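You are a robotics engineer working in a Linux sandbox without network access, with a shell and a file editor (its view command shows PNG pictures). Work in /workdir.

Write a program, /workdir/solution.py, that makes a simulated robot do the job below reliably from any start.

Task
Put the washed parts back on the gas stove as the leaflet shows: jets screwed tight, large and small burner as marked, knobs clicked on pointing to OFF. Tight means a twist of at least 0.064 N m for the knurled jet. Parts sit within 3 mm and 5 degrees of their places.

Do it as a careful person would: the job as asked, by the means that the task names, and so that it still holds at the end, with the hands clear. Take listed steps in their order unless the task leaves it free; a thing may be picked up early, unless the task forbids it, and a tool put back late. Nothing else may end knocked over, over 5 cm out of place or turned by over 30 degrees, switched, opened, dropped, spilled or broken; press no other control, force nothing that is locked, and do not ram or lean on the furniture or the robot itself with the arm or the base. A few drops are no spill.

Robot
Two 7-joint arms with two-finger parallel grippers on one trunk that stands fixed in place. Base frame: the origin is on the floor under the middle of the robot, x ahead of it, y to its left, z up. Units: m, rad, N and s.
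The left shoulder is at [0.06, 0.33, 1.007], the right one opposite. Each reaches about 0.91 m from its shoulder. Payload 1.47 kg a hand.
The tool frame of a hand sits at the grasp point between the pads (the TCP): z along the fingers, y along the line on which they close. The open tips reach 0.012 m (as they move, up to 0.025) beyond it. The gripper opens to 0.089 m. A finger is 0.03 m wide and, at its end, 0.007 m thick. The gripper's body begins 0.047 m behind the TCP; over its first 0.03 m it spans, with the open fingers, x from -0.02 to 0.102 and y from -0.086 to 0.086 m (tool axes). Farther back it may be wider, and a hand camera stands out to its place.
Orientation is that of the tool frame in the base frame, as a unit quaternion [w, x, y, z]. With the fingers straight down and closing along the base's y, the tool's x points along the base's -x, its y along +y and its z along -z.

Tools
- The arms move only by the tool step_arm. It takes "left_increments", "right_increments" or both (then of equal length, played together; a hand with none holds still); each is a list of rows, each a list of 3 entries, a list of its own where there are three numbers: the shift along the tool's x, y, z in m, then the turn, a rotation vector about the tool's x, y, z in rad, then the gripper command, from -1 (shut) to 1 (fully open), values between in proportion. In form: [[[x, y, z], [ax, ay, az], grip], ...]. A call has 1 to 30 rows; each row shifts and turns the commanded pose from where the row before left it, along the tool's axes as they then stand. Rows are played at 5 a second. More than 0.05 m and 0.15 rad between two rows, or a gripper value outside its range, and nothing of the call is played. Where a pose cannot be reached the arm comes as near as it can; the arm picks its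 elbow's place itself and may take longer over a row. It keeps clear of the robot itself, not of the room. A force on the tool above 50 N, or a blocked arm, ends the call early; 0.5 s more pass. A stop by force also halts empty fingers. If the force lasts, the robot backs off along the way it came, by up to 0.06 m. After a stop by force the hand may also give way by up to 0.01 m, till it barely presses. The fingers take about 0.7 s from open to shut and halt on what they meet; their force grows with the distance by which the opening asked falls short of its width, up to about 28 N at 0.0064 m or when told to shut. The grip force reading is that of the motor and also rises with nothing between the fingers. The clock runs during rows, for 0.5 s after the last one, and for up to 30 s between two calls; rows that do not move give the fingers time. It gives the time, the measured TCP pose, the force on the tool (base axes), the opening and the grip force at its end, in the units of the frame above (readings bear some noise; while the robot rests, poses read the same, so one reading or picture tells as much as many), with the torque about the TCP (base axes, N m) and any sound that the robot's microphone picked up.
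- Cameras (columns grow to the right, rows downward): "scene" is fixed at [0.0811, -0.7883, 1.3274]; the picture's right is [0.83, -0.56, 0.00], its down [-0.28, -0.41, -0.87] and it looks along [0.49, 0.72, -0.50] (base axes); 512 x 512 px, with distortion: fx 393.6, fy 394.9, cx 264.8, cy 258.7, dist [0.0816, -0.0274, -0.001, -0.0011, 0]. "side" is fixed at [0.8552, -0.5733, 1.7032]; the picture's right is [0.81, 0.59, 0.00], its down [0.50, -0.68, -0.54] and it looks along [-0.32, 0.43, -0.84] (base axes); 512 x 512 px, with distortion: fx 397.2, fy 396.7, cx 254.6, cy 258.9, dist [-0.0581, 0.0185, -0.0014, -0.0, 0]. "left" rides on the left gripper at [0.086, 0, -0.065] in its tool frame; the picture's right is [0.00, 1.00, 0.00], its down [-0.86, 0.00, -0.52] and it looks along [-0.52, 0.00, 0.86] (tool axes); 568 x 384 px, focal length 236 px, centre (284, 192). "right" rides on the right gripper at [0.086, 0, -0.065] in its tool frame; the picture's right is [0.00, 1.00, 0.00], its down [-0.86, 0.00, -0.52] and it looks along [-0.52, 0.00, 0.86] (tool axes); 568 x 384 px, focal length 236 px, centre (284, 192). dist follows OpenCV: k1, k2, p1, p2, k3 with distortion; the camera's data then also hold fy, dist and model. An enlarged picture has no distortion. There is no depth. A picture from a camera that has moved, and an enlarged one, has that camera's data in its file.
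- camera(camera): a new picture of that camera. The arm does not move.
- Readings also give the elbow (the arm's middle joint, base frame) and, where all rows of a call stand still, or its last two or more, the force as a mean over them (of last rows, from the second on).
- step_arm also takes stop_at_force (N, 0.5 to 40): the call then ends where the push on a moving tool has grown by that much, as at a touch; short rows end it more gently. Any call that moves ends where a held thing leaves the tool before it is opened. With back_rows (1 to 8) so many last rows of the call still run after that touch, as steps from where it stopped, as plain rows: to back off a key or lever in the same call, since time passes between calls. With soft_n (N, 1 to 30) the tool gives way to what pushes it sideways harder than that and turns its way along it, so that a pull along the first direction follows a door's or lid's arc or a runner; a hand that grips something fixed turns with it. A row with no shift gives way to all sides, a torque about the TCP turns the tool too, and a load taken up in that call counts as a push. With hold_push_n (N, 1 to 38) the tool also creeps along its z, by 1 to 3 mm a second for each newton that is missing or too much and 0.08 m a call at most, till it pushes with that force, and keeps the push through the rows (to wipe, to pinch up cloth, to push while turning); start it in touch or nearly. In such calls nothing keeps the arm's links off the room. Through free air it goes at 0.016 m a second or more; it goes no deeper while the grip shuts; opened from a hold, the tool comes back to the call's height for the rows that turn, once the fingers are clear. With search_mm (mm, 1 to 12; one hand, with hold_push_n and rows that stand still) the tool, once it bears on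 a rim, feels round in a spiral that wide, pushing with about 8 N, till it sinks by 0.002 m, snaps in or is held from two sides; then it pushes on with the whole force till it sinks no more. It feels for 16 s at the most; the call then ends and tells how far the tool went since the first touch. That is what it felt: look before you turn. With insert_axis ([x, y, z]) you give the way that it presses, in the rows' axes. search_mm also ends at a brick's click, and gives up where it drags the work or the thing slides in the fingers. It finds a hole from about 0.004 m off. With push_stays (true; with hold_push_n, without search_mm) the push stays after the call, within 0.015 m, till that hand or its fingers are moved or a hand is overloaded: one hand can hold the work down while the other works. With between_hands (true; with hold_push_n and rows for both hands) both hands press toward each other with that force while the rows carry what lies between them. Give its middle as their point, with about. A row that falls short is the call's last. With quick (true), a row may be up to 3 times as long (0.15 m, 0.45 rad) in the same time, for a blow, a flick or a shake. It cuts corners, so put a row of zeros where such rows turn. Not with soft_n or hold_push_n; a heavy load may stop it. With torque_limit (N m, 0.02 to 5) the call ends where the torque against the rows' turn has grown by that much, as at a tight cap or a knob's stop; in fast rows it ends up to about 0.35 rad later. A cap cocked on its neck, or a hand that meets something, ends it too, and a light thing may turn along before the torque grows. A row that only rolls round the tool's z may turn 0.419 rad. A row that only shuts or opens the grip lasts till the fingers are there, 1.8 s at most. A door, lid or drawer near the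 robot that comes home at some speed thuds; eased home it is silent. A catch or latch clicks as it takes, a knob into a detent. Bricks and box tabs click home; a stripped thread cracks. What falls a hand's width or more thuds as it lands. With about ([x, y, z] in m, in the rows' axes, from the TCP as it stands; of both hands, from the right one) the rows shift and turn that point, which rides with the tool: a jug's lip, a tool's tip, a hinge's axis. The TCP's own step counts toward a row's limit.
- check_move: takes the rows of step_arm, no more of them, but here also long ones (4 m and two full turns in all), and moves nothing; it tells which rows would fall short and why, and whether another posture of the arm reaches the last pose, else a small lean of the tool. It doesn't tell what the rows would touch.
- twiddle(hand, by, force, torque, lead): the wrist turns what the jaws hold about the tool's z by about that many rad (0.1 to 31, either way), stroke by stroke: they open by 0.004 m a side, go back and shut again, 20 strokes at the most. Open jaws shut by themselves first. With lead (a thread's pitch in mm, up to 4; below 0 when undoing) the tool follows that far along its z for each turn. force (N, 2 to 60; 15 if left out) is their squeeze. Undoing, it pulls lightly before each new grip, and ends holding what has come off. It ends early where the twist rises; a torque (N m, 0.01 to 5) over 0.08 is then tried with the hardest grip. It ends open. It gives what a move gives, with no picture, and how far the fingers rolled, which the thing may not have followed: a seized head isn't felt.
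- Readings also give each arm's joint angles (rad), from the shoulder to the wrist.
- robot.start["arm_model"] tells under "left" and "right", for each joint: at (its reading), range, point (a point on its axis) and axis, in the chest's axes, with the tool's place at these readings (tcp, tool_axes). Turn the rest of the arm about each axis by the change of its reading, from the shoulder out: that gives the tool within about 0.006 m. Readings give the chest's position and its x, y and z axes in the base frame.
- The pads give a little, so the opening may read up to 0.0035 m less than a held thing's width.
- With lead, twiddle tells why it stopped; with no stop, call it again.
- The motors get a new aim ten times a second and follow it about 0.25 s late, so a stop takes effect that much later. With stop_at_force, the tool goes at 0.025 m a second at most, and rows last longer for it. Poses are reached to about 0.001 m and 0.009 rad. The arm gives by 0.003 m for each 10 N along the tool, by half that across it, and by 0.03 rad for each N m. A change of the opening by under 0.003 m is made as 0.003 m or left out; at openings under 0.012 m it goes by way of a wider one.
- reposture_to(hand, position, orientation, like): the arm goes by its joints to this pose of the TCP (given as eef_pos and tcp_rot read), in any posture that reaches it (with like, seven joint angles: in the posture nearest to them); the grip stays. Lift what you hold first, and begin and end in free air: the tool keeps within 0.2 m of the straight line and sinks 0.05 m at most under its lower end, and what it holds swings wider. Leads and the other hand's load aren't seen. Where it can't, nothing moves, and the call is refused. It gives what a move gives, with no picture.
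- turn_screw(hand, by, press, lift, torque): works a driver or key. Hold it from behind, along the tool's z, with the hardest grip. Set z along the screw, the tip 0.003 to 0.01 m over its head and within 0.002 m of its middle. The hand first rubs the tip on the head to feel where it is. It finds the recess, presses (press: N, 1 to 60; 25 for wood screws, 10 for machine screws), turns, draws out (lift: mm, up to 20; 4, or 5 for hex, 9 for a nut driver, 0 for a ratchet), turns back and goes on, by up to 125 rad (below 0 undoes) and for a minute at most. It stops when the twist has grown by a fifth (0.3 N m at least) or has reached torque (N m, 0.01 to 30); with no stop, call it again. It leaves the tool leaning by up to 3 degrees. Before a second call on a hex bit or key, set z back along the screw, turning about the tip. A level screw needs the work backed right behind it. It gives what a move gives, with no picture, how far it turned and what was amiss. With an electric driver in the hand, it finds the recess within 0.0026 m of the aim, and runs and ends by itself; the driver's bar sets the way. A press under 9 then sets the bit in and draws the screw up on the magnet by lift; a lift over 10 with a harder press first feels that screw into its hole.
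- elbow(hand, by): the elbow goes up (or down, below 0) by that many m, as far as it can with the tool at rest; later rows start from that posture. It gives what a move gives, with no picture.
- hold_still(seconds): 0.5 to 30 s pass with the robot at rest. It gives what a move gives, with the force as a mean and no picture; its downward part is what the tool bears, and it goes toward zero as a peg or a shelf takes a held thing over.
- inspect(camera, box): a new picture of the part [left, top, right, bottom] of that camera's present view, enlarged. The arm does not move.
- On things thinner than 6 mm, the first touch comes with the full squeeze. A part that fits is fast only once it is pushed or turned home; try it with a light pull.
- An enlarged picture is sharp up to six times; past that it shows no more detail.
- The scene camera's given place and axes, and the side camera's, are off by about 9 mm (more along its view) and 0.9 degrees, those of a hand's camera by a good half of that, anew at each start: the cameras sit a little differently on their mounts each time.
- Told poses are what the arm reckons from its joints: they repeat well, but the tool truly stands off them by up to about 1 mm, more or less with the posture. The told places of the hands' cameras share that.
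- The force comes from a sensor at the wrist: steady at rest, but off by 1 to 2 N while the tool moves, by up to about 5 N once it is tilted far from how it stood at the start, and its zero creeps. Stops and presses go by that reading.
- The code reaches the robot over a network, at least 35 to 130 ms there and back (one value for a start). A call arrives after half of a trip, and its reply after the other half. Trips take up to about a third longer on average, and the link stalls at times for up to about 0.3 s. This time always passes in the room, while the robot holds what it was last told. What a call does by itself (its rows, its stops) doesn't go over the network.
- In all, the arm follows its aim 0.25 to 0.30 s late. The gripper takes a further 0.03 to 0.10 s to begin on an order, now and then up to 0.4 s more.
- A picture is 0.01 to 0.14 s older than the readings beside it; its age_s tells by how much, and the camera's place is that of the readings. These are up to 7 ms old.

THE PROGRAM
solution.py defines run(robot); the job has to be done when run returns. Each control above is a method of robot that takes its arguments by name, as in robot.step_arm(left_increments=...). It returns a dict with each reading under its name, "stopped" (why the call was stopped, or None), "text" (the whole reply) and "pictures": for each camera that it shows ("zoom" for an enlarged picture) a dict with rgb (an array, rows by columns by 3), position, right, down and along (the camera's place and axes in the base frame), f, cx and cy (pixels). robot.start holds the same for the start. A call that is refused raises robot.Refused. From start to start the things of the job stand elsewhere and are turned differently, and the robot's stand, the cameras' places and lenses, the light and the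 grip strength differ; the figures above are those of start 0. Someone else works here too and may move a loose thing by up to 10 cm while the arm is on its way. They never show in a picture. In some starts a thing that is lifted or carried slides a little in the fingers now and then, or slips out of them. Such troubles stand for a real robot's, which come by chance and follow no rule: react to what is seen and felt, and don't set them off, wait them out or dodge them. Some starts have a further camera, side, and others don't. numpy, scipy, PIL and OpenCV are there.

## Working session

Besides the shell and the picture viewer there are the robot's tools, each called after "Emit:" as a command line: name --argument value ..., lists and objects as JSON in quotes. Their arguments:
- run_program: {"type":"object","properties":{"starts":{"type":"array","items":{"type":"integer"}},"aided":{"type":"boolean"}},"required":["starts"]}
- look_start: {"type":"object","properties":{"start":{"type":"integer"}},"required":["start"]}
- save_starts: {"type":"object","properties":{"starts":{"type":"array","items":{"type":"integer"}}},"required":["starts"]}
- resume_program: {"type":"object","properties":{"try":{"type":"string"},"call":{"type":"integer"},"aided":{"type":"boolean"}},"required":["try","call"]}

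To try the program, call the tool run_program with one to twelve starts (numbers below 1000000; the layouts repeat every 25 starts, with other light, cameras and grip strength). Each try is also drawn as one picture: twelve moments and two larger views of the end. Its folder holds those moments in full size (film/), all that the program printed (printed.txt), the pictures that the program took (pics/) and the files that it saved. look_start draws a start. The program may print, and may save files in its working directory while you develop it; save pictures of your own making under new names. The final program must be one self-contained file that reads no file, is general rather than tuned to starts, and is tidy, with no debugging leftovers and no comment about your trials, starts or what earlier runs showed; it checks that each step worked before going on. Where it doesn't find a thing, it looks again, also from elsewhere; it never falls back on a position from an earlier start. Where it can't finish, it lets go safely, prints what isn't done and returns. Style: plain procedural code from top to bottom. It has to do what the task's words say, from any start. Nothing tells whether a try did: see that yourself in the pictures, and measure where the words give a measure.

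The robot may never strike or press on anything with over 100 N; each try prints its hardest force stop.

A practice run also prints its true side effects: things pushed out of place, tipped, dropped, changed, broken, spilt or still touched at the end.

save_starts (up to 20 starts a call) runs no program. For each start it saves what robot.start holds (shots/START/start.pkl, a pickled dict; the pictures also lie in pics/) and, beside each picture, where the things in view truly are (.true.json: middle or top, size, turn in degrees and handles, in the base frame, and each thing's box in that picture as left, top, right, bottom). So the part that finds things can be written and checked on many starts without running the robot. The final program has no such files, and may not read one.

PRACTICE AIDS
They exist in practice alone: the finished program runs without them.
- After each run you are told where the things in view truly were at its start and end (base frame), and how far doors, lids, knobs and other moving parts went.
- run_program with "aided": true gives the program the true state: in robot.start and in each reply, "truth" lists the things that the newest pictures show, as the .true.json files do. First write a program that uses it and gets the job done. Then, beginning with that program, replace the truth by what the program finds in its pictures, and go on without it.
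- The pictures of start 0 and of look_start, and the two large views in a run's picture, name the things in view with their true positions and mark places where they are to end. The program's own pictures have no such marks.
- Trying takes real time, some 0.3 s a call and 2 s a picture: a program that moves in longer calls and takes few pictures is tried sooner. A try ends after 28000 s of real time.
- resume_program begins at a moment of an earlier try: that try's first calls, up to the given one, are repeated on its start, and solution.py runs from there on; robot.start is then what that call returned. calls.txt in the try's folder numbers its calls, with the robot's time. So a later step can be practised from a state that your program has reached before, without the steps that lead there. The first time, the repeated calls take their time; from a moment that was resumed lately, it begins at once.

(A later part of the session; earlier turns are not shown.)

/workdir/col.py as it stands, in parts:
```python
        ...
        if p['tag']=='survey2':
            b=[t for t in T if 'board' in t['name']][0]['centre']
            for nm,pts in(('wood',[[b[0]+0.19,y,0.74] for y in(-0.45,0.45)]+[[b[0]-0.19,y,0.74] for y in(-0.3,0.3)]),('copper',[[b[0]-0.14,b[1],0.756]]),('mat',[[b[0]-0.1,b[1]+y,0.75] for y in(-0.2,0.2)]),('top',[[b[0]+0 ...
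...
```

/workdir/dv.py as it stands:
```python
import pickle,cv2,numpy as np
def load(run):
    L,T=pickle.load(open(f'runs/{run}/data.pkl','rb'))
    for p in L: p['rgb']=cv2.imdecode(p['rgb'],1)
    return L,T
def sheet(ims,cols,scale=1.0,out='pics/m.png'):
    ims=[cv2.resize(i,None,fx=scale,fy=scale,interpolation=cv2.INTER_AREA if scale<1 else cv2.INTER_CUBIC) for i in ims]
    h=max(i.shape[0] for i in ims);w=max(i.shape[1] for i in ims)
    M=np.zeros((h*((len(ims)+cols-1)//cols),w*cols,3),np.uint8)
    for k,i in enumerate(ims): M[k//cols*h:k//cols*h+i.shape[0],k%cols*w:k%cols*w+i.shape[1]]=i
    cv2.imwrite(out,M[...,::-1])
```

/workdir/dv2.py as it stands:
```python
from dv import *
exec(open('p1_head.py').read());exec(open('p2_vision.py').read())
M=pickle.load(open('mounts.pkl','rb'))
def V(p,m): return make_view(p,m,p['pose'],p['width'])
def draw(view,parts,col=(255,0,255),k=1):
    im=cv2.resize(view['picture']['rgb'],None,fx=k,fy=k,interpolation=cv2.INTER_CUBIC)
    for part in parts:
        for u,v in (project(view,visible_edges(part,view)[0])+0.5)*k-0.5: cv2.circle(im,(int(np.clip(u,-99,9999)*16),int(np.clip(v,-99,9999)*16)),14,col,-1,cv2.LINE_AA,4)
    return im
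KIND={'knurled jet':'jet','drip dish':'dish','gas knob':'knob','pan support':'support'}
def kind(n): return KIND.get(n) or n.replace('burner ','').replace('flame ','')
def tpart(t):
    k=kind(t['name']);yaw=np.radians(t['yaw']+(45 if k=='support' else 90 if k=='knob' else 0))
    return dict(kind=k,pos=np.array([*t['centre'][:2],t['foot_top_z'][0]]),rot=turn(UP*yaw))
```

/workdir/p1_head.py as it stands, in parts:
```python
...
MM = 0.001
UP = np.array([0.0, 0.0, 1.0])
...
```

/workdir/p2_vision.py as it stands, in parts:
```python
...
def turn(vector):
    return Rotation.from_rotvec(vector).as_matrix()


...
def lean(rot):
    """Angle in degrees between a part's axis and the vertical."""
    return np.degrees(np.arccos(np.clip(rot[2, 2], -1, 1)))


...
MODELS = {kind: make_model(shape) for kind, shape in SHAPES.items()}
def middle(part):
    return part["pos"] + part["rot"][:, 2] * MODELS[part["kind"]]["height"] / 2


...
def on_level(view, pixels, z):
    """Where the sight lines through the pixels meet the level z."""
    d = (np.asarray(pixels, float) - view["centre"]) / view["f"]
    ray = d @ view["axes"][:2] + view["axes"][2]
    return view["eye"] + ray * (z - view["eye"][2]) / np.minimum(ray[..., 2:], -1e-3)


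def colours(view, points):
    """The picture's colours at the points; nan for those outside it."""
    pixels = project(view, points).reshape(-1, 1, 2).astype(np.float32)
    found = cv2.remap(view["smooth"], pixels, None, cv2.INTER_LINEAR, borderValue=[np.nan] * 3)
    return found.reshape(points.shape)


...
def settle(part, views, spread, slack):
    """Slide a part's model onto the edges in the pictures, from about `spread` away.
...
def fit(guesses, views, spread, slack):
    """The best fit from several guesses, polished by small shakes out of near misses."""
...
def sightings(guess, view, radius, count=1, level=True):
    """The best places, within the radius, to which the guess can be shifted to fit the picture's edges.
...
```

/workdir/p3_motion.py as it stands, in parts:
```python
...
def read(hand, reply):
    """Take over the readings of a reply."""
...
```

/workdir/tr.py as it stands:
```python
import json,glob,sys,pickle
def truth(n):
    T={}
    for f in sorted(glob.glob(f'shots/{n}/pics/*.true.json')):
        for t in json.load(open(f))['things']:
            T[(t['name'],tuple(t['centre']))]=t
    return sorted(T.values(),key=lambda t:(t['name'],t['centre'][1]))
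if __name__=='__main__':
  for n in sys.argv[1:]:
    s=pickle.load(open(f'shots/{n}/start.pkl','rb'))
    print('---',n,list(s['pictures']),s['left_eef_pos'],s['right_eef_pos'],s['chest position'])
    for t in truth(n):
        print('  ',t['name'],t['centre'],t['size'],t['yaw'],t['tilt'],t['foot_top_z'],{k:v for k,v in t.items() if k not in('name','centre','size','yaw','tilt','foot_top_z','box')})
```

```bash
cd /workdir && python tr.py 0 1 2 3 4 5 6 7 10 | grep -v -E "dish|support|base"| cut -c1-110
```

```text
--- 0 ['scene', 'right', 'left', 'side'] [0.3711, 0.2764, 1.0911] [0.3719, -0.123, 1.1045] [-0.0002, -0.0, 1.0
   gas knob [0.466, -0.146, 0.761] [0.036, 0.036, 0.022] -114.0 0 [0.75, 0.772] {}
   gas knob [0.444, 0.031, 0.757] [0.036, 0.036, 0.022] 43.0 25 [0.736, 0.778] {}
   gas stove [0.669, -0.01, 0.787] [0.38, 0.258, 0.074] -90.0 0 [0.75, 0.824] {}
   knurled jet [0.464, 0.141, 0.759] [0.015, 0.015, 0.018] 3.0 0 [0.75, 0.767] {}
   knurled jet [0.517, 0.151, 0.759] [0.015, 0.015, 0.018] 71.0 0 [0.75, 0.767] {}
   large burner cap [0.53, -0.44, 0.756] [0.059, 0.059, 0.012] -90.0 0 [0.75, 0.762] {}
   large flame ring [0.623, 0.416, 0.755] [0.058, 0.058, 0.011] -150.0 0 [0.75, 0.761] {}
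   small burner cap [0.46, 0.42, 0.756] [0.045, 0.045, 0.012] -176.0 0 [0.75, 0.762] {}
   small flame ring [0.624, -0.435, 0.755] [0.044, 0.044, 0.011] 1.0 0 [0.75, 0.761] {}
--- 1 ['scene', 'right', 'left', 'side'] [0.395, 0.2412, 1.0484] [0.3737, -0.1168, 1.1053] [-0.0, 0.0, 1.0069]
   gas knob [0.492, -0.151, 0.757] [0.036, 0.036, 0.022] -99.0 24 [0.738, 0.776] {}
   gas knob [0.516, 0.07, 0.761] [0.036, 0.036, 0.022] -96.0 0 [0.75, 0.772] {}
   gas stove [0.718, -0.068, 0.787] [0.38, 0.258, 0.074] -90.0 0 [0.75, 0.824] {}
   knurled jet [0.493, -0.076, 0.749] [0.015, 0.015, 0.018] -101.0 0 [0.74, 0.757] {}
   knurled jet [0.561, 0.027, 0.759] [0.015, 0.015, 0.018] 44.0 0 [0.75, 0.767] {}
   large burner cap [0.607, -0.487, 0.756] [0.059, 0.059, 0.012] -43.0 0 [0.75, 0.762] {}
   large flame ring [0.659, 0.363, 0.755] [0.058, 0.058, 0.011] 152.0 0 [0.75, 0.761] {}
   small burner cap [0.529, 0.356, 0.756] [0.045, 0.045, 0.012] 129.0 0 [0.75, 0.762] {}
   small flame ring [0.721, -0.501, 0.755] [0.044, 0.044, 0.011] 110.0 0 [0.75, 0.761] {}
--- 2 ['scene', 'right', 'left', 'side'] [0.4324, 0.1669, 1.0318] [0.4165, -0.2022, 1.0647] [-0.0, 0.0001, 1.0
   draining board [0.68, -0.11, 0.748] [0.97, 0.35, 0.016] -90.0 0 [0.74, 0.756] {}
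   gas knob [0.55, -0.209, 0.761] [0.036, 0.036, 0.022] 60.0 0 [0.75, 0.772] {}
   gas knob [0.516, 0.044, 0.761] [0.036, 0.036, 0.022] -137.0 0 [0.75, 0.772] {}
   gas stove [0.719, -0.11, 0.787] [0.38, 0.258, 0.074] -90.0 0 [0.75, 0.824] {}
   knurled jet [0.537, -0.302, 0.759] [0.015, 0.015, 0.018] 80.0 0 [0.75, 0.767] {}
   knurled jet [0.495, -0.081, 0.749] [0.015, 0.015, 0.018] -4.0 0 [0.74, 0.757] {}
   large burner cap [0.536, -0.557, 0.756] [0.059, 0.059, 0.012] -7.0 0 [0.75, 0.762] {}
   large flame ring [0.715, 0.336, 0.755] [0.058, 0.058, 0.011] -62.0 0 [0.75, 0.761] {}
   small burner cap [0.59, 0.326, 0.756] [0.045, 0.045, 0.012] -33.0 0 [0.75, 0.762] {}
   small flame ring [0.649, -0.528, 0.755] [0.044, 0.044, 0.011] -88.0 0 [0.75, 0.761] {}
--- 3 ['scene', 'right', 'left', 'side'] [0.4041, 0.2249, 1.0531] [0.4363, -0.1534, 1.0329] [0.0001, 0.0002, 1
   draining board [0.68, -0.11, 0.748] [0.97, 0.35, 0.016] -90.0 0 [0.74, 0.756] {}
   gas knob [0.539, -0.195, 0.761] [0.036, 0.036, 0.022] 102.0 0 [0.75, 0.772] {}
   gas knob [0.495, 0.074, 0.757] [0.036, 0.036, 0.022] 9.0 27 [0.738, 0.777] {}
   gas stove [0.719, -0.11, 0.787] [0.38, 0.258, 0.074] -90.0 0 [0.75, 0.824] {}
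   knurled jet [0.558, -0.243, 0.759] [0.015, 0.015, 0.018] 96.0 0 [0.75, 0.767] {}
   knurled jet [0.495, -0.152, 0.749] [0.015, 0.015, 0.018] -116.0 0 [0.74, 0.757] {}
   large burner cap [0.537, -0.543, 0.756] [0.059, 0.059, 0.012] -29.0 0 [0.75, 0.762] {}
   large flame ring [0.669, 0.319, 0.755] [0.058, 0.058, 0.011] -148.0 0 [0.75, 0.761] {}
   small burner cap [0.495, 0.31, 0.752] [0.045, 0.045, 0.012] -107.0 26 [0.734, 0.77] {}
   small flame ring [0.68, -0.533, 0.755] [0.044, 0.044, 0.011] 54.0 0 [0.75, 0.761] {}
--- 4 ['scene', 'right', 'left', 'side'] [0.4477, 0.2907, 1.0416] [0.4403, -0.1426, 1.0366] [-0.0002, 0.0001, 
   draining board [0.63, -0.06, 0.748] [0.97, 0.35, 0.016] -90.0 0 [0.74, 0.756] {}
   gas knob [0.487, -0.243, 0.761] [0.036, 0.036, 0.022] 66.0 0 [0.75, 0.772] {}
   gas knob [0.489, 0.126, 0.761] [0.036, 0.036, 0.022] -89.0 0 [0.75, 0.772] {}
   gas stove [0.669, -0.06, 0.787] [0.38, 0.258, 0.074] -90.0 0 [0.75, 0.824] {}
   knurled jet [0.502, -0.137, 0.759] [0.015, 0.015, 0.018] -128.0 0 [0.75, 0.767] {}
   knurled jet [0.463, -0.071, 0.759] [0.015, 0.015, 0.018] 20.0 0 [0.75, 0.767] {}
   large burner cap [0.544, -0.475, 0.756] [0.059, 0.059, 0.012] 131.0 0 [0.75, 0.762] {}
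   large flame ring [0.451, 0.394, 0.754] [0.058, 0.058, 0.011] 98.0 19 [0.738, 0.77] {}
   small burner cap [0.643, 0.377, 0.756] [0.045, 0.045, 0.012] 60.0 0 [0.75, 0.762] {}
   small flame ring [0.441, -0.481, 0.751] [0.044, 0.044, 0.011] -89.0 17 [0.74, 0.763] {}
--- 5 ['scene', 'right', 'left', 'side'] [0.3944, 0.2424, 1.0712] [0.5039, -0.1061, 1.0166] [0.0, -0.0002, 1.0
   draining board [0.679, -0.102, 0.748] [0.97, 0.35, 0.016] -90.0 0 [0.74, 0.756] {}
   gas knob [0.536, -0.253, 0.761] [0.036, 0.036, 0.022] -108.0 0 [0.75, 0.772] {}
   gas knob [0.528, 0.288, 0.761] [0.036, 0.036, 0.022] 91.0 0 [0.75, 0.772] {}
   gas stove [0.718, -0.102, 0.787] [0.38, 0.258, 0.074] -90.0 0 [0.75, 0.824] {}
   knurled jet [0.541, -0.013, 0.759] [0.015, 0.015, 0.018] -40.0 0 [0.75, 0.767] {}
   knurled jet [0.497, 0.09, 0.749] [0.015, 0.015, 0.018] 10.0 0 [0.74, 0.757] {}
   large burner cap [0.51, -0.535, 0.756] [0.059, 0.059, 0.012] 87.0 0 [0.75, 0.762] {}
   large flame ring [0.656, 0.335, 0.755] [0.058, 0.058, 0.011] 165.0 0 [0.75, 0.761] {}
   small burner cap [0.582, 0.329, 0.756] [0.045, 0.045, 0.012] -90.0 0 [0.75, 0.762] {}
   small flame ring [0.711, -0.533, 0.755] [0.044, 0.044, 0.011] 165.0 0 [0.75, 0.761] {}
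--- 6 ['scene', 'right', 'left', 'side'] [0.4126, 0.2104, 1.0678] [0.3782, -0.102, 1.0676] [0.0, 0.0, 1.007]
   draining board [0.588, -0.067, 0.748] [0.97, 0.35, 0.016] -89.0 0 [0.74, 0.756] {}
   gas knob [0.406, -0.185, 0.758] [0.036, 0.036, 0.022] 108.0 30 [0.737, 0.779] {}
   gas knob [0.425, 0.012, 0.761] [0.036, 0.036, 0.022] 77.0 0 [0.75, 0.772] {}
   gas stove [0.627, -0.066, 0.787] [0.38, 0.258, 0.074] -89.0 0 [0.75, 0.824] {}
   knurled jet [0.439, -0.238, 0.759] [0.015, 0.015, 0.018] -82.0 0 [0.75, 0.767] {}
   knurled jet [0.432, 0.108, 0.759] [0.015, 0.015, 0.018] -65.0 0 [0.75, 0.767] {}
   large burner cap [0.495, -0.499, 0.756] [0.059, 0.059, 0.012] -89.0 0 [0.75, 0.762] {}
   large flame ring [0.604, 0.384, 0.755] [0.058, 0.058, 0.011] 78.0 0 [0.75, 0.761] {}
   small burner cap [0.498, 0.364, 0.756] [0.045, 0.045, 0.012] -152.0 0 [0.75, 0.762] {}
   small flame ring [0.605, -0.497, 0.755] [0.044, 0.044, 0.011] -89.0 0 [0.75, 0.761] {}
--- 7 ['scene', 'right', 'left', 'side'] [0.4211, 0.1924, 1.0859] [0.3724, -0.121, 1.0703] [0.0, -0.0001, 1.00
   gas knob [0.516, -0.247, 0.761] [0.036, 0.036, 0.022] -74.0 0 [0.75, 0.772] {}
   gas knob [0.492, -0.01, 0.757] [0.036, 0.036, 0.022] 95.0 23 [0.739, 0.774] {}
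   gas stove [0.719, -0.06, 0.787] [0.38, 0.258, 0.074] -90.0 0 [0.75, 0.824] {}
   knurled jet [0.494, -0.118, 0.749] [0.015, 0.015, 0.018] 174.0 0 [0.74, 0.757] {}
   knurled jet [0.541, 0.122, 0.759] [0.015, 0.015, 0.018] 14.0 0 [0.75, 0.767] {}
   large burner cap [0.529, -0.488, 0.756] [0.059, 0.059, 0.012] 7.0 0 [0.75, 0.762] {}
   large flame ring [0.69, 0.37, 0.755] [0.058, 0.058, 0.011] -90.0 0 [0.75, 0.761] {}
   small burner cap [0.509, 0.377, 0.756] [0.045, 0.045, 0.012] 67.0 0 [0.75, 0.762] {}
   small flame ring [0.844, -0.492, 0.755] [0.044, 0.044, 0.011] 75.0 0 [0.75, 0.761] {}
--- 10 ['scene', 'right', 'left', 'side'] [0.4319, 0.1662, 1.0176] [0.4264, -0.1804, 1.0714] [-0.0002, -0.0, 1
   draining board [0.677, -0.116, 0.748] [0.97, 0.35, 0.016] -90.0 0 [0.74, 0.756] {}
   gas knob [0.535, -0.26, 0.761] [0.036, 0.036, 0.022] -74.0 0 [0.75, 0.772] {}
   gas knob [0.547, -0.044, 0.761] [0.036, 0.036, 0.022] 131.0 0 [0.75, 0.772] {}
   gas stove [0.716, -0.116, 0.787] [0.38, 0.258, 0.074] -90.0 0 [0.75, 0.824] {}
   knurled jet [0.504, -0.161, 0.759] [0.015, 0.015, 0.018] -87.0 0 [0.75, 0.767] {}
   knurled jet [0.652, 0.099, 0.759] [0.015, 0.015, 0.018] 54.0 0 [0.75, 0.767] {}
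   large burner cap [0.505, -0.531, 0.756] [0.059, 0.059, 0.012] 9.0 0 [0.75, 0.762] {}
   large flame ring [0.716, 0.31, 0.755] [0.058, 0.058, 0.011] 128.0 0 [0.75, 0.761] {}
   small burner cap [0.583, 0.334, 0.756] [0.045, 0.045, 0.012] -136.0 0 [0.75, 0.762] {}
   small flame ring [0.671, -0.554, 0.755] [0.044, 0.044, 0.011] -169.0 0 [0.75, 0.761] {}
```

```bash
cd /workdir && sed -i "s/b=\[t for t in T if 'board' in t\['name'\]\]\[0\]\['centre'\]/b=np.array([t for t in T if 'stove' in t['name']][0]['centre'])-[0.039,0,0]/" col.py && python col.py
```

```text
dish     41 [142.92 150.59 225.4  254.67 254.79] [0.96 1.   1.41 2.03 2.09] [-0.   -0.    0.01  0.03  0.04] [-0.11 -0.07 -0.01  0.06  0.06]
ring     29 [ 83.09  98.31 167.91 206.65 212.74] [0.61 0.67 1.07 1.33 1.42] [0.06 0.08 0.2  0.25 0.3 ] [0.27 0.38 0.79 1.18 1.2 ]
cap      32 [ 33.58  46.2   93.67 141.78 158.69] [0.34 0.4  0.71 0.84 0.91] [-0.02 -0.02  0.02  0.04  0.05] [-0.17 -0.17 -0.04  0.06  0.08]
wood     27 [ 62.18 126.22 174.64 233.68 246.9 ] [0.4  0.96 1.09 1.43 2.05] [-0.01 -0.01  0.01  0.03  0.04] [-0.06 -0.06  0.35  0.45  0.54]
mat      14 [121.55 125.62 145.82 164.66 169.68] [0.62 0.66 0.84 1.   1.06] [0.01 0.01 0.02 0.05 0.05] [-0.13 -0.12 -0.04  0.05  0.05]
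base     36 [ 97.93 113.45 188.72 234.69 253.98] [0.94 1.01 1.3  1.53 1.54] [-0.   -0.    0.02  0.04  0.05] [-0.09 -0.09 -0.01  0.08  0.1 ]
top      16 [194.1  195.41 220.34 252.47 254.21] [1.01 1.03 1.24 1.32 1.33] [-0.    0.01  0.02  0.05  0.05] [-0.    0.02  0.1   0.17  0.18]
knob     25 [ 32.77  34.28 112.42 143.22 147.99] [0.3  0.31 0.67 0.85 0.93] [-0.01 -0.01  0.01  0.04  0.05] [-0.16 -0.15 -0.04  0.06  0.09]
jet      34 [ 80.91  95.61 172.78 214.4  226.79] [0.53 0.71 1.07 1.44 1.65] [0.04 0.11 0.19 0.25 0.26] [0.17 0.39 0.74 1.19 1.24]
copper   12 [139.52 143.52 168.76 189.13 194.  ] [0.69 0.71 0.97 1.05 1.08] [-0.04 -0.04 -0.02 -0.    0.01] [0.1  0.17 0.3  0.38 0.38]
support  27 [ 52.69  54.04  81.34 113.78 120.44] [0.47 0.48 0.59 0.64 0.65] [-0.02 -0.02  0.01  0.04  0.05] [-0.17 -0.16 -0.06  0.05  0.07]
```

```bash
cd /workdir && cat > p4_find.py <<'E'


# ---------------------------------------------------------------- finding things

def surface(part):
    """Points on the part's surface."""
    return part["pos"] + MODELS[part["kind"]]["points"] @ part["rot"].T


def resting(kind, spot, rot):
    """A part turned that way with its middle over the spot and its lowest point on the spot's level."""
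    part = dict(kind=kind, pos=np.zeros(3), rot=rot)
    return dict(part, pos=spot - np.r_[middle(part)[:2], surface(part)[:, 2].min()])


def ring_of(part, radius, height):
    a = np.linspace(0, 2 * np.pi, 24, endpoint=False)
    return part["pos"] + np.c_[radius * np.cos(a), radius * np.sin(a), np.full(24, height)] @ part["rot"].T


def yellowness(rgb):
    return rgb @ [-0.55, 1.0, -0.45] / (rgb.mean(axis=-1) + 10)


def merit(part, view):
    """The fit's edge score, cut down where the colours are not those of such a part."""
    kind, model = part["kind"], MODELS[part["kind"]]
    skin = colours(view, ring_of(part, *np.array(SKINS[kind.split()[-1]]) * [model["radius"], model["height"]]))
    skin = skin[~np.isnan(skin[:, 0])]
    if len(skin) < 12:
        return 0.0
    brass = np.percentile(yellowness(skin), 65) - np.median(yellowness(view["smooth"][::8, ::8]))
    fits = (brass > 0.04) == kind.endswith(("jet", "ring"))
    if kind.endswith("cap"):
        inner, outer = (colours(view, ring_of(part, r * model["radius"], model["height"])) for r in (0.35, 0.8))
        fits = fits and np.nanmedian(np.abs(np.log((inner + 10) / (outer + 10)))) < 0.2
    return part["score"] * (1.0 if fits else 0.3)


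def poses_of(kind, spot, fine):
    """Ways in which a part may lie at a spot: few for a first search, more for a fine one."""
    if kind == "jet":
        rots = [np.eye(3), turn([np.pi, 0, 0])]
        rots += [turn(UP * np.radians(a)) @ turn([0, np.pi / 2, 0]) for a in range(0, 360, 30 if fine else 45)]
    else:
        yaws = dict(support=range(0, 90, 10 if fine else 15), knob=range(0, 180, 20 if fine else 30)).get(kind, [0])
        tilts = [np.eye(3)]
        if kind.endswith(("knob", "ring", "cap")):
            tilts += [turn(np.radians([25 * np.cos(a), 25 * np.sin(a), 0])) for a in np.arange(4) * np.pi / 2]
        rots = [tilt @ turn(UP * np.radians(yaw)) for tilt in tilts for yaw in yaws]
    return [resting(kind, spot, rot) for rot in rots]


def candidates(kind, view, spot, radius, count):
    """The best fits of a kind of part within the radius of a spot on the worktop, best first."""
    first = [s for guess in poses_of(kind, spot, False) for s in sightings(guess, view, radius, count)]
    places = []
    for part in sorted(first, key=lambda p: -merit(p, view)):
        if len(places) < count and all(np.linalg.norm(middle(part) - p) > MODELS[kind]["radius"] for p in places):
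            places.append(middle(part))
    found = []
    for place in places:
        guesses = [s for guess in poses_of(kind, np.r_[place[:2], spot[2]], True) for s in sightings(guess, view, 0.018)]
        guesses = sorted(guesses, key=lambda p: -p["score"])[:3]
        fits = [settle(guess, [view], MM, [3 * MM, 3 * MM, 5 * MM, 0.1, 0.1, 0.1]) for guess in guesses]
        found += sorted((dict(p, score=merit(p, view)) for p in fits), key=lambda p: -p["score"])[:1]
    return sorted(found, key=lambda p: -p["score"])
E
cat >> p1_head.py <<'E'
# Where a part's colour is judged: radius and height as shares of its own.
SKINS = dict(jet=(0.4, 0.6), dish=(0.6, 0.3), base=(0.88, 0.88), ring=(0.91, 1.0), cap=(0.88, 1.0), support=(0.95, 0.12),
             knob=(0.7, 0.36))
E
cat > det.py <<'E'
from dv2 import *
import tr,time,sys
exec(open('p4_find.py').read())
np.set_printoptions(precision=3,suppress=True,linewidth=200)
for n in map(int,sys.argv[1:]):
    L,_=load(f'007_start{n}');T=tr.truth(n)
    c=np.array([t for t in T if 'stove' in t['name']][0]['centre'])
    views=[V(p,M[n,p['hand']][:6]) for p in L if p['tag']=='survey2']
    for k in ['support','dish','large base','small base','large ring','small ring','large cap','small cap','knob','jet']:
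        t0=time.time();C=[]
        for v in views:
            spot=on_level(v,np.array(v['index'].shape[::-1])/2,0.75)
            C+=candidates(k,v,spot,0.25,2 if k!='jet' else 4)
        out=[]
        for p in sorted(C,key=lambda p:-p['score']):
            m=middle(p)
            if abs(m[0]-c[0]+0.039)>0.24 or abs(m[1]-c[1])>0.52: continue
            t=min(T,key=lambda t:np.linalg.norm(np.array(t['centre'])-m));d=(m-t['centre'])*1e3
            ok=kind(t['name'])==k and np.hypot(*d[:2])<8
            out.append(('%.2f'%p['score'])+(' ok(%.0f,%.0f,l%.0f/%d)'%(np.hypot(*d[:2]),d[2],lean(p['rot']),t['tilt']) if ok else ' X:'+(kind(t['name']) if np.linalg.norm(d)<30 else '%.2f,%.2f'%(m[0]-c[0],m[1]-c[1]))))
        print(n,'%-10s'%k,'%.1fs'%(time.time()-t0),' | '.join(out[:6]))
E
(python det.py 0 4 8 > /tmp/a.txt &  python det.py 1 3 11 > /tmp/b.txt; wait); cat /tmp/a.txt /tmp/b.txt
```

```text
0 support    4.7s 0.53 ok(2,-3,l3/0) | 0.50 ok(1,2,l1/0) | 0.34 X:dish | 0.30 ok(8,1,l3/0) | 0.29 X:dish | 0.28 X:support
0 dish       0.4s 0.88 ok(1,1,l0/0) | 0.78 ok(1,0,l0/0) | 0.62 ok(0,-0,l1/0) | 0.23 X:support | 0.23 X:support | 0.23 X:large base
0 large base 0.6s 0.58 ok(2,-1,l7/0) | 0.33 X:small base | 0.22 X:small ring | 0.17 X:knob | 0.12 X:knob | 0.11 X:0.02,0.23
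0 small base 0.6s 0.60 ok(1,4,l1/0) | 0.38 X:0.02,0.10 | 0.31 X:large base | 0.30 X:knob | 0.29 X:0.02,-0.08 | 0.28 X:knob
0 large ring 2.5s 0.75 ok(1,-1,l1/0) | 0.23 X:small ring | 0.14 X:large base | 0.13 X:small base | 0.10 X:large cap | 0.08 X:knob
0 small ring 2.3s 0.75 ok(1,-2,l1/0) | 0.31 X:large ring | 0.14 X:small base | 0.11 X:knob | 0.11 X:knob | 0.11 X:knob
0 large cap  1.8s 0.64 ok(1,6,l4/0) | 0.23 X:-0.09,0.18 | 0.20 X:-0.10,-0.16 | 0.20 X:0.00,-0.27 | 0.20 X:large ring | 0.15 X:large base
0 small cap  1.8s 0.68 ok(2,6,l3/0) | 0.50 X:large ring | 0.36 X:0.02,-0.12 | 0.29 X:knob | 0.26 X:0.02,0.09 | 0.25 X:-0.10,0.18
0 knob       9.8s 0.55 ok(2,-1,l3/0) | 0.53 ok(2,-3,l24/25) | 0.51 ok(1,6,l5/0) | 0.42 X:small ring | 0.40 ok(5,8,l31/25) | 0.39 X:small base
0 jet        6.0s 0.67 ok(1,-8,l2/0) | 0.66 ok(1,-8,l1/0) | 0.14 X:-0.18,0.04 | 0.12 X:-0.18,0.23 | 0.11 X:small base | 0.10 X:-0.08,-0.10
4 support    3.0s 0.63 ok(3,0,l2/0) | 0.50 ok(2,-4,l2/0) | 0.46 ok(2,-1,l2/0) | 0.36 X:dish | 0.34 X:dish | 0.31 X:dish
4 dish       0.4s 0.73 ok(2,-1,l0/0) | 0.72 ok(1,2,l1/0) | 0.70 ok(2,1,l1/0) | 0.58 ok(2,2,l1/0) | 0.29 X:support | 0.29 X:support
4 large base 0.6s 0.62 ok(0,-1,l1/0) | 0.32 X:small base | 0.23 X:small ring | 0.12 X:knob | 0.12 X:knob | 0.08 X:large ring
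4 small base 0.6s 0.58 ok(1,4,l2/0) | 0.39 X:0.02,-0.09 | 0.37 X:0.02,0.09 | 0.37 X:knob | 0.32 X:knob | 0.29 X:large base
4 large ring 2.2s 0.58 ok(0,4,l20/19) | 0.32 X:small ring | 0.14 X:large base | 0.12 X:small base | 0.11 X:large cap | 0.04 X:knob
4 small ring 1.9s 0.68 ok(1,4,l17/17) | 0.14 X:small base | 0.13 X:knob | 0.12 X:knob | 0.11 X:0.02,-0.08 | 0.11 X:large base
4 large cap  2.4s 0.71 ok(1,6,l4/0) | 0.26 X:-0.02,-0.28 | 0.22 X:-0.02,0.27 | 0.21 X:large base | 0.21 X:-0.10,-0.17 | 0.18 X:large ring
4 small cap  2.2s 0.58 ok(2,4,l1/0) | 0.49 X:large ring | 0.35 X:knob | 0.25 X:-0.10,0.18 | 0.24 X:-0.10,-0.18 | 0.21 X:large base
4 knob       8.2s 0.65 ok(2,4,l2/0) | 0.63 ok(0,5,l1/0) | 0.38 X:small ring | 0.37 X:small base | 0.30 X:0.02,0.09 | 0.29 X:large base
4 jet        6.0s 0.68 ok(3,-8,l8/0) | 0.63 ok(3,-7,l2/0) | 0.61 ok(2,-4,l2/0) | 0.60 ok(2,-5,l2/0) | 0.24 X:small ring | 0.15 X:0.05,0.36
8 support    2.8s 0.68 ok(2,1,l0/0) | 0.55 ok(2,-4,l0/0) | 0.48 ok(3,-4,l1/0) | 0.47 ok(2,-1,l2/0) | 0.31 X:dish | 0.30 X:dish
8 dish       0.4s 0.68 ok(0,1,l0/0) | 0.56 ok(2,-3,l3/0) | 0.53 ok(2,1,l1/0) | 0.52 ok(1,-3,l2/0) | 0.34 X:support | 0.31 X:support
8 large base 0.5s 0.61 ok(1,-5,l1/0) | 0.27 X:small base | 0.15 X:knob | 0.14 X:large cap | 0.13 X:knob | 0.11 X:0.02,0.25
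8 small base 0.5s 0.54 ok(1,-1,l4/0) | 0.37 X:0.03,-0.08 | 0.34 X:0.03,0.09 | 0.32 X:knob | 0.28 X:large base | 0.25 X:knob
8 large ring 2.2s 0.73 ok(1,-1,l0/0) | 0.68 ok(1,-1,l4/0) | 0.15 X:large base | 0.09 X:large cap | 0.07 X:knob | 0.05 X:knob
8 small ring 2.0s 0.68 ok(2,-4,l7/0) | 0.34 X:small ring | 0.29 X:large ring | 0.16 X:small base | 0.13 X:knob | 0.11 X:0.03,-0.08
8 large cap  1.7s 0.60 ok(1,5,l20/0) | 0.23 X:-0.09,0.18 | 0.21 X:large base | 0.21 X:-0.09,-0.17 | 0.20 X:large ring | 0.19 X:0.03,-0.25
8 small cap  1.9s 0.64 X:small ring | 0.56 ok(2,4,l2/0) | 0.46 X:large ring | 0.41 X:large ring | 0.24 X:0.03,-0.09 | 0.23 X:0.02,0.09
8 knob       8.9s 0.52 ok(1,6,l11/0) | 0.51 ok(1,8,l9/0) | 0.47 ok(1,-1,l1/0) | 0.44 X:small ring | 0.44 X:small ring | 0.39 X:small base
8 jet        5.6s 0.60 ok(2,-11,l7/0) | 0.23 ok(5,11,l6/90) | 0.23 ok(5,11,l6/90) | 0.15 X:-0.04,0.47 | 0.14 X:0.04,0.36 | 0.13 X:large base
1 support    3.6s 0.71 ok(2,-0,l1/0) | 0.50 ok(3,3,l4/5) | 0.48 ok(2,-3,l2/0) | 0.43 ok(1,1,l3/5) | 0.32 X:dish | 0.30 X:dish
1 dish       0.5s 0.70 ok(3,-1,l0/0) | 0.62 ok(1,0,l0/0) | 0.59 ok(2,-1,l1/0) | 0.58 ok(1,0,l1/0) | 0.33 X:support | 0.29 X:support
1 large base 0.6s 0.60 ok(3,-3,l9/0) | 0.32 X:small base | 0.18 X:large cap | 0.18 X:knob | 0.12 X:0.02,-0.25 | 0.12 X:knob
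1 small base 0.5s 0.55 ok(1,2,l4/0) | 0.38 X:0.03,-0.09 | 0.34 X:0.03,0.09 | 0.33 X:small ring | 0.26 X:knob | 0.26 X:knob
1 large ring 2.2s 0.72 ok(0,-1,l0/0) | 0.14 X:large base | 0.11 X:small base | 0.10 X:large cap | 0.05 X:0.02,-0.25 | 0.05 X:0.11,0.31
1 small ring 2.3s 0.65 ok(1,-3,l7/0) | 0.42 ok(4,9,l27/0) | 0.28 X:large ring | 0.14 X:small base | 0.12 X:knob | 0.11 X:large base
1 large cap  1.9s 0.61 ok(1,0,l6/0) | 0.20 X:-0.09,-0.17 | 0.20 X:-0.09,0.17 | 0.19 X:0.02,-0.25 | 0.18 X:0.18,0.36 | 0.18 X:large ring
1 small cap  2.0s 0.51 ok(1,4,l20/0) | 0.41 X:large ring | 0.31 X:0.02,-0.09 | 0.30 X:knob | 0.23 X:-0.09,-0.18 | 0.22 X:-0.09,0.18
1 knob       11.5s 0.50 ok(1,7,l18/0) | 0.44 X:small ring | 0.44 ok(4,-0,l1/24) | 0.40 X:small ring | 0.38 X:knob | 0.35 X:small base
1 jet        6.5s 0.57 ok(0,-5,l2/0) | 0.54 ok(2,-3,l2/0) | 0.51 ok(0,4,l3/0) | 0.44 ok(3,5,l3/0) | 0.29 X:0.03,-0.09 | 0.14 X:large base
3 support    3.1s 0.50 ok(2,0,l2/0) | 0.47 ok(2,-1,l1/0) | 0.45 ok(3,-3,l2/0) | 0.32 X:dish | 0.29 X:dish | 0.27 X:dish
3 dish       0.4s 0.67 ok(2,-1,l1/0) | 0.64 ok(2,1,l1/0) | 0.55 ok(1,1,l1/0) | 0.52 ok(2,-0,l1/0) | 0.29 X:support | 0.27 X:support
3 large base 0.6s 0.50 ok(2,-1,l7/0) | 0.29 X:small base | 0.23 X:small ring | 0.11 X:knob | 0.10 X:large ring | 0.10 X:0.00,0.30
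3 small base 0.6s 0.45 ok(1,0,l2/0) | 0.38 X:0.03,-0.10 | 0.33 X:0.03,0.08 | 0.30 X:large base | 0.30 X:knob | 0.28 X:large ring
3 large ring 2.3s 0.74 ok(2,-1,l11/0) | 0.73 ok(1,-1,l0/0) | 0.22 X:small ring | 0.13 X:large base | 0.09 X:small base | 0.08 X:large cap
3 small ring 2.1s 0.74 ok(2,-4,l0/0) | 0.71 ok(0,-3,l8/0) | 0.29 X:large ring | 0.13 X:small base | 0.10 X:0.03,0.08 | 0.10 X:knob
3 large cap  1.7s 0.53 ok(1,5,l6/0) | 0.20 X:0.09,0.30 | 0.19 X:-0.09,0.17 | 0.19 X:-0.09,-0.18 | 0.19 X:large ring | 0.18 X:0.02,-0.25
3 small cap  2.2s 0.52 ok(3,7,l24/26) | 0.42 X:large ring | 0.24 X:knob | 0.23 X:-0.09,0.17 | 0.21 X:-0.09,-0.19 | 0.21 X:0.02,0.08
3 knob       9.5s 0.46 ok(3,-3,l4/27) | 0.44 ok(1,9,l4/0) | 0.43 X:small ring | 0.42 X:small ring | 0.34 X:small base | 0.29 X:0.03,0.08
3 jet        6.3s 0.52 ok(1,-4,l2/0) | 0.51 ok(2,-1,l7/0) | 0.49 ok(3,4,l4/0) | 0.36 X:large ring | 0.14 X:knob | 0.13 X:0.05,0.23
11 support    4.0s 0.80 ok(3,-0,l0/0) | 0.68 ok(2,-1,l2/0) | 0.60 ok(1,-0,l1/0) | 0.51 ok(1,3,l1/0) | 0.12 X:support | 0.00 ok(1,-0,l1/0)
11 dish       0.4s 0.72 ok(1,1,l0/0) | 0.66 ok(1,-0,l1/0) | 0.62 ok(2,-1,l1/0) | 0.53 ok(1,2,l1/0) | 0.28 X:support | 0.25 X:0.08,-0.30
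11 large base 0.7s 0.59 ok(1,1,l5/0) | 0.26 X:small base | 0.24 X:small ring | 0.12 X:0.05,-0.09 | 0.10 X:0.03,-0.24 | 0.10 X:0.02,0.24
11 small base 0.5s 0.49 ok(1,1,l0/0) | 0.32 X:large base | 0.27 X:0.05,0.09 | 0.18 X:0.05,-0.09 | 0.11 X:small ring | 0.04 X:0.20,-0.04
11 large ring 2.3s 0.67 ok(1,0,l1/0) | 0.17 X:0.20,-0.05 | 0.15 X:large base | 0.08 X:small ring | 0.06 X:0.07,0.35 | 0.05 X:0.20,-0.03
11 small ring 2.2s 0.67 ok(2,-3,l19/0) | 0.12 X:small base | 0.10 X:large base | 0.10 X:small cap | 0.10 X:0.06,0.09 | 0.08 X:0.06,-0.09
11 large cap  2.0s 0.35 X:0.06,0.35 | 0.21 X:large ring | 0.20 X:-0.10,-0.17 | 0.20 X:0.08,0.28 | 0.19 X:0.04,-0.24 | 0.19 X:0.01,-0.32
11 small cap  2.0s 0.67 ok(1,10,l13/0) | 0.63 X:small ring | 0.41 X:large ring | 0.27 X:0.07,0.34 | 0.23 X:-0.11,-0.18 | 0.23 X:-0.11,0.18
11 knob       9.4s 0.44 X:small ring | 0.33 X:small base | 0.30 X:0.06,0.09 | 0.27 X:large base | 0.22 X:0.05,-0.09 | 0.17 X:0.08,0.35
11 jet        5.8s 0.15 X:-0.17,0.04 | 0.13 X:0.05,0.36 | 0.13 X:0.05,0.36 | 0.13 X:large base | 0.13 X:large base | 0.13 X:-0.15,0.35
```

```bash
cd /workdir && cat > idn.py <<'E'
from dv2 import *
import tr,time,sys
exec(open('p4_find.py').read())
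np.set_printoptions(precision=1,suppress=True,linewidth=200)
def identify(kind,views,spot,radius):
    guesses=[s for g in poses_of(kind,spot,True) for s in sightings(g,views[-1],radius)]
    guesses=sorted(guesses,key=lambda p:-p['score'])[:6]
    if not guesses: return None
    p=fit(guesses,views,1.0*MM,[3*MM,3*MM,6*MM,0.15,0.15,0.15])
    return dict(p,score=merit(p,views[-1]))
rng=np.random.default_rng(0)
for n in map(int,sys.argv[1:]):
    L,T0=load(f'007_start{n}');T=tr.truth(n)
    tags=[]
    for p in L:
        if '@' in p['tag'] and p['tag'] not in tags: tags.append(p['tag'])
    for tag in tags:
        vs=[V(p,M[n,p['hand']][:6]) for p in L if p['tag']==tag]
        k=kind(tag.split('@')[0])
        if k in('dish','support') and n>1: continue
        mid=on_level(vs[0],np.array(vs[0]['index'].shape[::-1])/2,0.755)
        t=min((t for t in T if kind(t['name'])==k),key=lambda t:np.linalg.norm(np.array(t['centre'])-mid))
        spot=np.r_[t['centre'][:2]+rng.normal(0,0.003,2),0.75];out=[];t0=time.time()
        for use in([0],[1],[0,1]):
            p=identify(k,[vs[i] for i in use],spot,0.015)
            out.append('%.2f %s l%.0f'%(p['score'],(middle(p)-t['centre'])*1e3,lean(p['rot']))+(' y%.0f'%(((np.degrees(np.arctan2(p['rot'][1,0],p['rot'][0,0]))-t['yaw']-90)+90)%180-90) if k=='knob' else ''))
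        dt=time.time()-t0
        w=[]
        if k not in('dish','support'):
          for k2 in ['large base','small base','large ring','small ring','large cap','small cap','knob']:
            if k2!=k:
                p=identify(k2,vs[:1],spot,0.015)
                if p and p['score']>0.3: w.append('%s %.2f'%(k2,p['score']))
        print(n,'%-10s'%k,'tilt',t['tilt'],'%.1fs'%dt,' | '.join(out),w)
E
(python idn.py 0 4 8 > /tmp/a.txt &  python idn.py 1 3 11 > /tmp/b.txt; wait); cat /tmp/a.txt /tmp/b.txt
```

```text
0 dish       tilt 0 0.6s 0.94 [ 0.3 -0.5  0.5] l2 | 0.67 [-0.2 -0.1 -0. ] l0 | 0.79 [ 0.  -0.2  0.4] l0 []
0 large ring tilt 0 1.0s 0.49 [0.1 0.1 0.3] l0 | 0.68 [-0.2  0.1  0.3] l0 | 0.56 [0.1 0.1 0.8] l0 ['small cap 0.40']
0 support    tilt 0 1.4s 0.41 [ 0.1 -0.4  0.2] l0 | 0.42 [-1.8 -0.1  0.9] l3 | 0.38 [-0.1 -0.2  0.1] l0 []
0 small base tilt 0 0.7s 0.88 [0.2 0.1 0.6] l0 | 0.80 [-0.1 -0.2  0.7] l0 | 0.72 [0.1 0.  1. ] l0 ['large base 0.34', 'knob 0.59']
0 small cap  tilt 0 0.8s 0.87 [ 1.1 -0.1  0.5] l3 | 0.62 [-0.3  0.2 -0.5] l1 | 0.61 [ 1.2 -0.1  1.4] l4 []
0 jet        tilt 0 1.0s 0.64 [0.2 0.1 2.1] l2 | 0.06 [ -6.    2.8 -10.2] l6 | 0.11 [ 0.4 -0.1 -0. ] l2 []
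0 knob       tilt 25 1.8s 0.54 [ 0.4 -1.2 -2.9] l24 y-5 | 0.41 [-0.5 -0.3 -1.9] l25 y-4 | 0.42 [ 0.2 -0.9 -0.3] l26 y-5 []
0 jet        tilt 0 1.1s 0.64 [ 0.  -0.2  1.7] l2 | 0.45 [ 0.6 -0.1 -0.2] l0 | 0.46 [ 0.2 -0.2 -0.5] l0 []
0 large base tilt 0 0.8s 0.83 [0.1 0.5 0.5] l0 | 0.53 [-0.2  0.7 -0.5] l0 | 0.67 [0.2 0.5 0.2] l0 []
0 large cap  tilt 0 0.7s 0.90 [ 0.3  0.2 -1.2] l2 | 0.58 [ 0.3  0.2 -0.6] l1 | 0.69 [ 0.3  0.2 -0.6] l1 []
0 dish       tilt 0 0.5s 0.94 [0.6 0.7 0.3] l1 | 0.74 [ 0.   0.6 -0.2] l0 | 0.82 [0.4 0.6 0.3] l0 []
0 small ring tilt 0 1.0s 0.40 [-0.1  0.2  1.3] l10 | 0.63 [ 0.1  0.8 -0.4] l0 | 0.48 [ 0.   0.8 -0.5] l0 ['knob 0.35']
0 support    tilt 0 1.5s 0.43 [-0.   0.7  0.3] l0 | 0.46 [ 0.9  0.6 -1.5] l1 | 0.36 [ 0.5  0.5 -0.2] l0 []
0 knob       tilt 0 1.5s 0.58 [ 0.1  0.5 -2.4] l3 y4 | 0.35 [-0.8  0.5 -2.2] l3 y-1 | 0.40 [ 0.1  0.7 -1.7] l0 y-0 []
4 large ring tilt 19 1.1s 0.62 [-0.6 -0.1  0.3] l19 | 0.65 [0.2 0.5 0.6] l19 | 0.29 [2.8 1.2 4.3] l20 []
4 small base tilt 0 0.7s 0.84 [-0.7  0.3  1.6] l0 | 0.54 [-0.   0.3  0.7] l1 | 0.52 [-0.7  0.3 -0.4] l1 ['large base 0.32', 'knob 0.58']
4 small cap  tilt 0 0.8s 0.87 [-0.9  0.2  0.3] l5 | 0.62 [-0.1  0.3  0.1] l1 | 0.65 [-0.8  0.1 -0.9] l1 []
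4 knob       tilt 0 1.4s 0.77 [-0.5  0.5 -0.9] l1 y0 | 0.45 [-0.8  0.4 -1.4] l1 y2 | 0.57 [-0.5  0.4 -0.8] l1 y-0 []
4 large base tilt 0 0.7s 0.88 [-0.2  0.8 -1. ] l0 | 0.56 [-0.2  1.1 -1.2] l1 | 0.66 [-0.2  0.9 -1.2] l0 []
4 large cap  tilt 0 0.8s 0.91 [ 0.5  0.7 -1.4] l4 | 0.67 [-0.2  0.9 -1.3] l1 | 0.69 [ 0.4  0.8 -1.6] l2 []
4 small ring tilt 17 1.2s 0.70 [-0.2  0.9 -0.3] l16 | 0.70 [-0.7  0.7 -0.6] l16 | 0.50 [0.2 0.4 0.9] l17 ['knob 0.32']
4 jet        tilt 0 1.1s 0.64 [0.1 0.8 1.4] l0 | 0.55 [ 0.1  1.2 -0.6] l1 | 0.43 [-0.3  1.2 -0.9] l4 []
4 jet        tilt 0 1.1s 0.65 [0.2 1.2 1.3] l1 | 0.42 [0.6 1.5 0.2] l1 | 0.44 [ 0.1  1.1 -0.6] l1 []
4 knob       tilt 0 1.6s 0.80 [ 0.2  0.8 -2.6] l0 y-1 | 0.49 [-1.2  0.9 -2.6] l0 y-0 | 0.51 [ 0.   0.9 -0.8] l1 y-1 []
8 large ring tilt 0 0.9s 0.57 [-0.7  1.   0.4] l0 | 0.70 [-0.4  0.9  0.4] l0 | 0.63 [-0.6  0.9  0.1] l0 ['small cap 0.43']
8 small base tilt 0 0.6s 0.74 [-0.6  0.9  0.5] l0 | 0.56 [-0.5  0.4 -0.2] l0 | 0.52 [-0.6  0.9  0.4] l0 ['large base 0.32', 'knob 0.38']
8 small cap  tilt 0 0.7s 0.84 [-0.6  1.   0.3] l5 | 0.67 [-0.5  0.5 -0.4] l1 | 0.66 [-0.5  0.7 -0.3] l1 []
8 knob       tilt 0 1.5s 0.72 [-0.8  0.9 -1.8] l3 y0 | 0.48 [-1.1  1.2 -1.4] l1 y-0 | 0.54 [-0.7  0.8 -0.8] l0 y0 []
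8 large base tilt 0 0.6s 0.77 [ 0.7  1.4 -4. ] l0 | 0.49 [-0.3  1.8 -4.6] l1 | 0.48 [ 0.7  1.4 -3.1] l0 []
8 large cap  tilt 0 0.7s 0.86 [ 1.2  1.1 -4.4] l5 | 0.68 [-1.1  1.9 -4.5] l0 | 0.54 [ 1.1  1.5 -3. ] l4 []
8 small ring tilt 0 1.1s 0.49 [ 0.7  1.  -3.4] l4 | 0.69 [-1.   1.7 -3.7] l0 | 0.43 [ 0.3  1.5 -1.8] l1 ['knob 0.39']
8 jet        tilt 0 1.1s 0.58 [ 0.5  1.3 -2.5] l3 | 0.42 [ 0.8  1.2 -1.9] l2 | 0.49 [ 1.3  1.3 -1.1] l2 []
8 jet        tilt 90 1.2s 0.45 [ 1.   0.8 -2.1] l90 | 0.36 [-1.8  0.3 -4.8] l86 | 0.25 [6.  1.6 6.6] l91 []
8 knob       tilt 0 1.9s 0.62 [ 0.5  1.  -5.6] l4 y2 | 0.45 [-2.6  0.6 -6.5] l1 y-0 | 0.35 [ 0.1  1.1 -1.3] l3 y-0 []
1 dish       tilt 0 0.5s 0.91 [0.5 0.6 0.3] l3 | 0.56 [0.  1.2 0.5] l1 | 0.67 [0.1 1.  0.5] l1 []
1 large ring tilt 0 1.0s 0.57 [-0.1  1.   0.2] l1 | 0.65 [-0.4  0.6 -0.2] l0 | 0.53 [-0.1  0.9  0.2] l0 ['small cap 0.36']
1 support    tilt 5 1.6s 0.43 [-2.5  0.8 -0.3] l2 | 0.45 [-2.6  1.1  0.1] l2 | 0.43 [-2.6  1.2 -0.1] l2 []
1 small base tilt 0 0.7s 0.81 [0.1 0.8 0.5] l0 | 0.53 [-0.3 -0.4 -0.2] l0 | 0.53 [0.1 0.8 0.5] l0 ['large base 0.31', 'knob 0.56']
1 small cap  tilt 0 0.8s 0.84 [-0.8  0.4 -0. ] l5 | 0.63 [-0.4  1.2 -1. ] l1 | 0.58 [-0.5  0.8 -0.6] l4 []
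1 knob       tilt 0 1.6s 0.76 [-0.3  0.5 -2.6] l0 y-1 | 0.45 [-1.3  0.5 -2. ] l1 y1 | 0.44 [-1.4  0.6 -2. ] l1 y-1 []
1 jet        tilt 0 1.1s 0.62 [-0.2  0.7  1.3] l0 | 0.45 [ 2.  -1.1  3.5] l2 | 0.44 [-0.1  0.9 -0.3] l1 []
1 large base tilt 0 0.9s 0.83 [ 1.2  1.8 -1.3] l0 | 0.66 [ 1.4  2.7 -1. ] l1 | 0.57 [ 1.2  1.8 -1. ] l0 []
1 large cap  tilt 0 0.8s 0.89 [ 0.7  1.1 -2.1] l6 | 0.70 [ 0.8  1.1 -1.7] l0 | 0.73 [ 0.7  1.2 -2.1] l0 []
1 dish       tilt 0 0.5s 0.92 [ 1.8  0.4 -0.2] l3 | 0.60 [ 1.   1.4 -0.6] l1 | 0.61 [ 1.4  0.7 -0.5] l2 []
1 small ring tilt 0 1.1s 0.64 [ 0.8  2.2 -0. ] l5 | 0.73 [ 1.2  1.6 -0.8] l0 | 0.54 [ 1.1  2.1 -1. ] l3 ['knob 0.46']
1 support    tilt 0 1.5s 0.47 [ 1.5  2.3 -0.4] l0 | 0.68 [ 1.7  1.8 -1.1] l0 | 0.43 [ 1.6  2.1 -0.9] l0 []
1 jet        tilt 0 1.3s 0.64 [-0.1  1.3 -1.4] l2 | 0.47 [3.  2.  1.7] l2 | 0.28 [3.9 2.5 3.1] l3 []
1 knob       tilt 24 1.5s 0.56 [ 1.   2.  -4.3] l23 y-3 | 0.42 [ 1.3  1.7 -1.8] l25 y-3 | 0.20 [ 4.1  2.  -1.5] l3 y-16 []
3 large ring tilt 0 0.9s 0.47 [-0.3 -0.1  0.6] l0 | 0.63 [-0.5 -0.   0.1] l0 | 0.55 [-0.3 -0.   0.4] l0 ['small cap 0.42']
3 small base tilt 0 0.7s 0.87 [-0.3 -0.1  1. ] l0 | 0.69 [-0.4 -0.3  0.3] l1 | 0.71 [-0.3 -0.2  0.5] l0 ['large base 0.33', 'knob 0.57']
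3 small cap  tilt 26 0.8s 0.61 [ 0.4  0.5 -1.3] l26 | 0.52 [ 0.  -0.  -1.2] l26 | 0.51 [ 0.3  0.4 -0.9] l26 []
3 knob       tilt 27 1.7s 0.48 [ 0.   0.6 -1.9] l26 y-0 | 0.38 [-2.8  2.4 -5.6] l34 y-1 | 0.29 [-0.3  0.2  3.3] l22 y7 []
3 large base tilt 0 0.7s 0.80 [ 1.  -0.7 -2.1] l0 | 0.57 [ 0.9 -0.4 -1.9] l1 | 0.62 [ 0.9 -0.6 -1.9] l0 ['small base 0.35']
3 large cap  tilt 0 1.3s 0.83 [ 0.7 -0.4 -2.9] l3 | 0.62 [ 0.5 -0.1 -2.4] l1 | 0.62 [ 0.7 -0.4 -2.1] l1 []
3 small ring tilt 0 0.9s 0.37 [ 0.9 -1.6 -0.7] l10 | 0.60 [ 0.5  0.1 -2.1] l0 | 0.41 [ 1.  -0.1 -1.4] l0 ['knob 0.33']
3 jet        tilt 0 1.1s 0.62 [ 0.9 -1.   1. ] l0 | 0.47 [ 2.3 -0.1  0.1] l2 | 0.27 [ 2.1 -0.6  2.8] l87 []
3 jet        tilt 0 1.0s 0.64 [ 1.1 -0.9  1.3] l1 | 0.53 [ 1.8 -0.5 -0.2] l1 | 0.52 [ 1.1 -0.7 -1.2] l0 []
3 knob       tilt 0 1.6s 0.68 [ 1.  -0.8 -4. ] l0 y-1 | 0.45 [-0.6 -0.9 -4. ] l1 y-1 | 0.38 [ 0.8 -0.4 -1.7] l4 y2 []
11 large ring tilt 0 0.9s 0.57 [-0.6 -1.3  1.5] l0 | 0.75 [-0.2 -1.5  1.5] l0 | 0.59 [-0.6 -1.4  1. ] l0 ['small cap 0.37']
11 small base tilt 0 0.7s 0.85 [-0.5 -1.8  1.6] l0 | 0.64 [ 0.2 -1.9  1.3] l0 | 0.63 [-0.5 -1.9  0.4] l0 ['large base 0.34', 'knob 0.59']
11 small cap  tilt 0 0.8s 0.92 [-0.5 -1.4  1.2] l3 | 0.67 [-0.2 -1.4  0.9] l1 | 0.75 [-0.4 -1.5  0.5] l1 []
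11 jet        tilt 0 1.1s 0.63 [-0.6 -0.7  1.6] l1 | 0.47 [ 2.1 -2.1  4.1] l3 | 0.51 [-0.6 -0.6  0.1] l1 []
11 knob       tilt 0 1.6s 0.75 [-0.4 -0.6 -0.6] l0 y0 | 0.54 [-1.3 -0.4 -0.6] l1 y-0 | 0.52 [-0.4 -0.6  1.2] l1 y0 ['small cap 0.32']
11 large base tilt 0 0.7s 0.86 [-0.2 -0.7 -0. ] l0 | 0.82 [-0.2 -0.7 -0. ] l0 | 0.83 [-0.2 -0.7  0. ] l0 []
11 large cap  tilt 0 0.8s 0.89 [-0.3 -0.9 -0.9] l4 | 0.67 [-0.5 -0.7 -1.1] l1 | 0.75 [-0.2 -0.8 -0.7] l1 []
11 small ring tilt 0 1.2s 0.50 [-0.2 -1.   1.1] l5 | 0.69 [-0.3 -0.9 -0.4] l0 | 0.57 [ 0.1 -0.9  0.3] l1 ['knob 0.40']
11 jet        tilt 180 1.7s 0.70 [-0.1 -0.9  5.5] l179 | 0.49 [2.3 0.4 2.6] l177 | 0.46 [ 0.2 -0.6 -1.2] l177 []
11 knob       tilt 30 1.5s 0.45 [-0.2 -1.  -3.3] l29 y6 | 0.29 [0.7 0.7 6.1] l21 y6 | 0.26 [-0.6 -0.6  2.2] l23 y5 []
```

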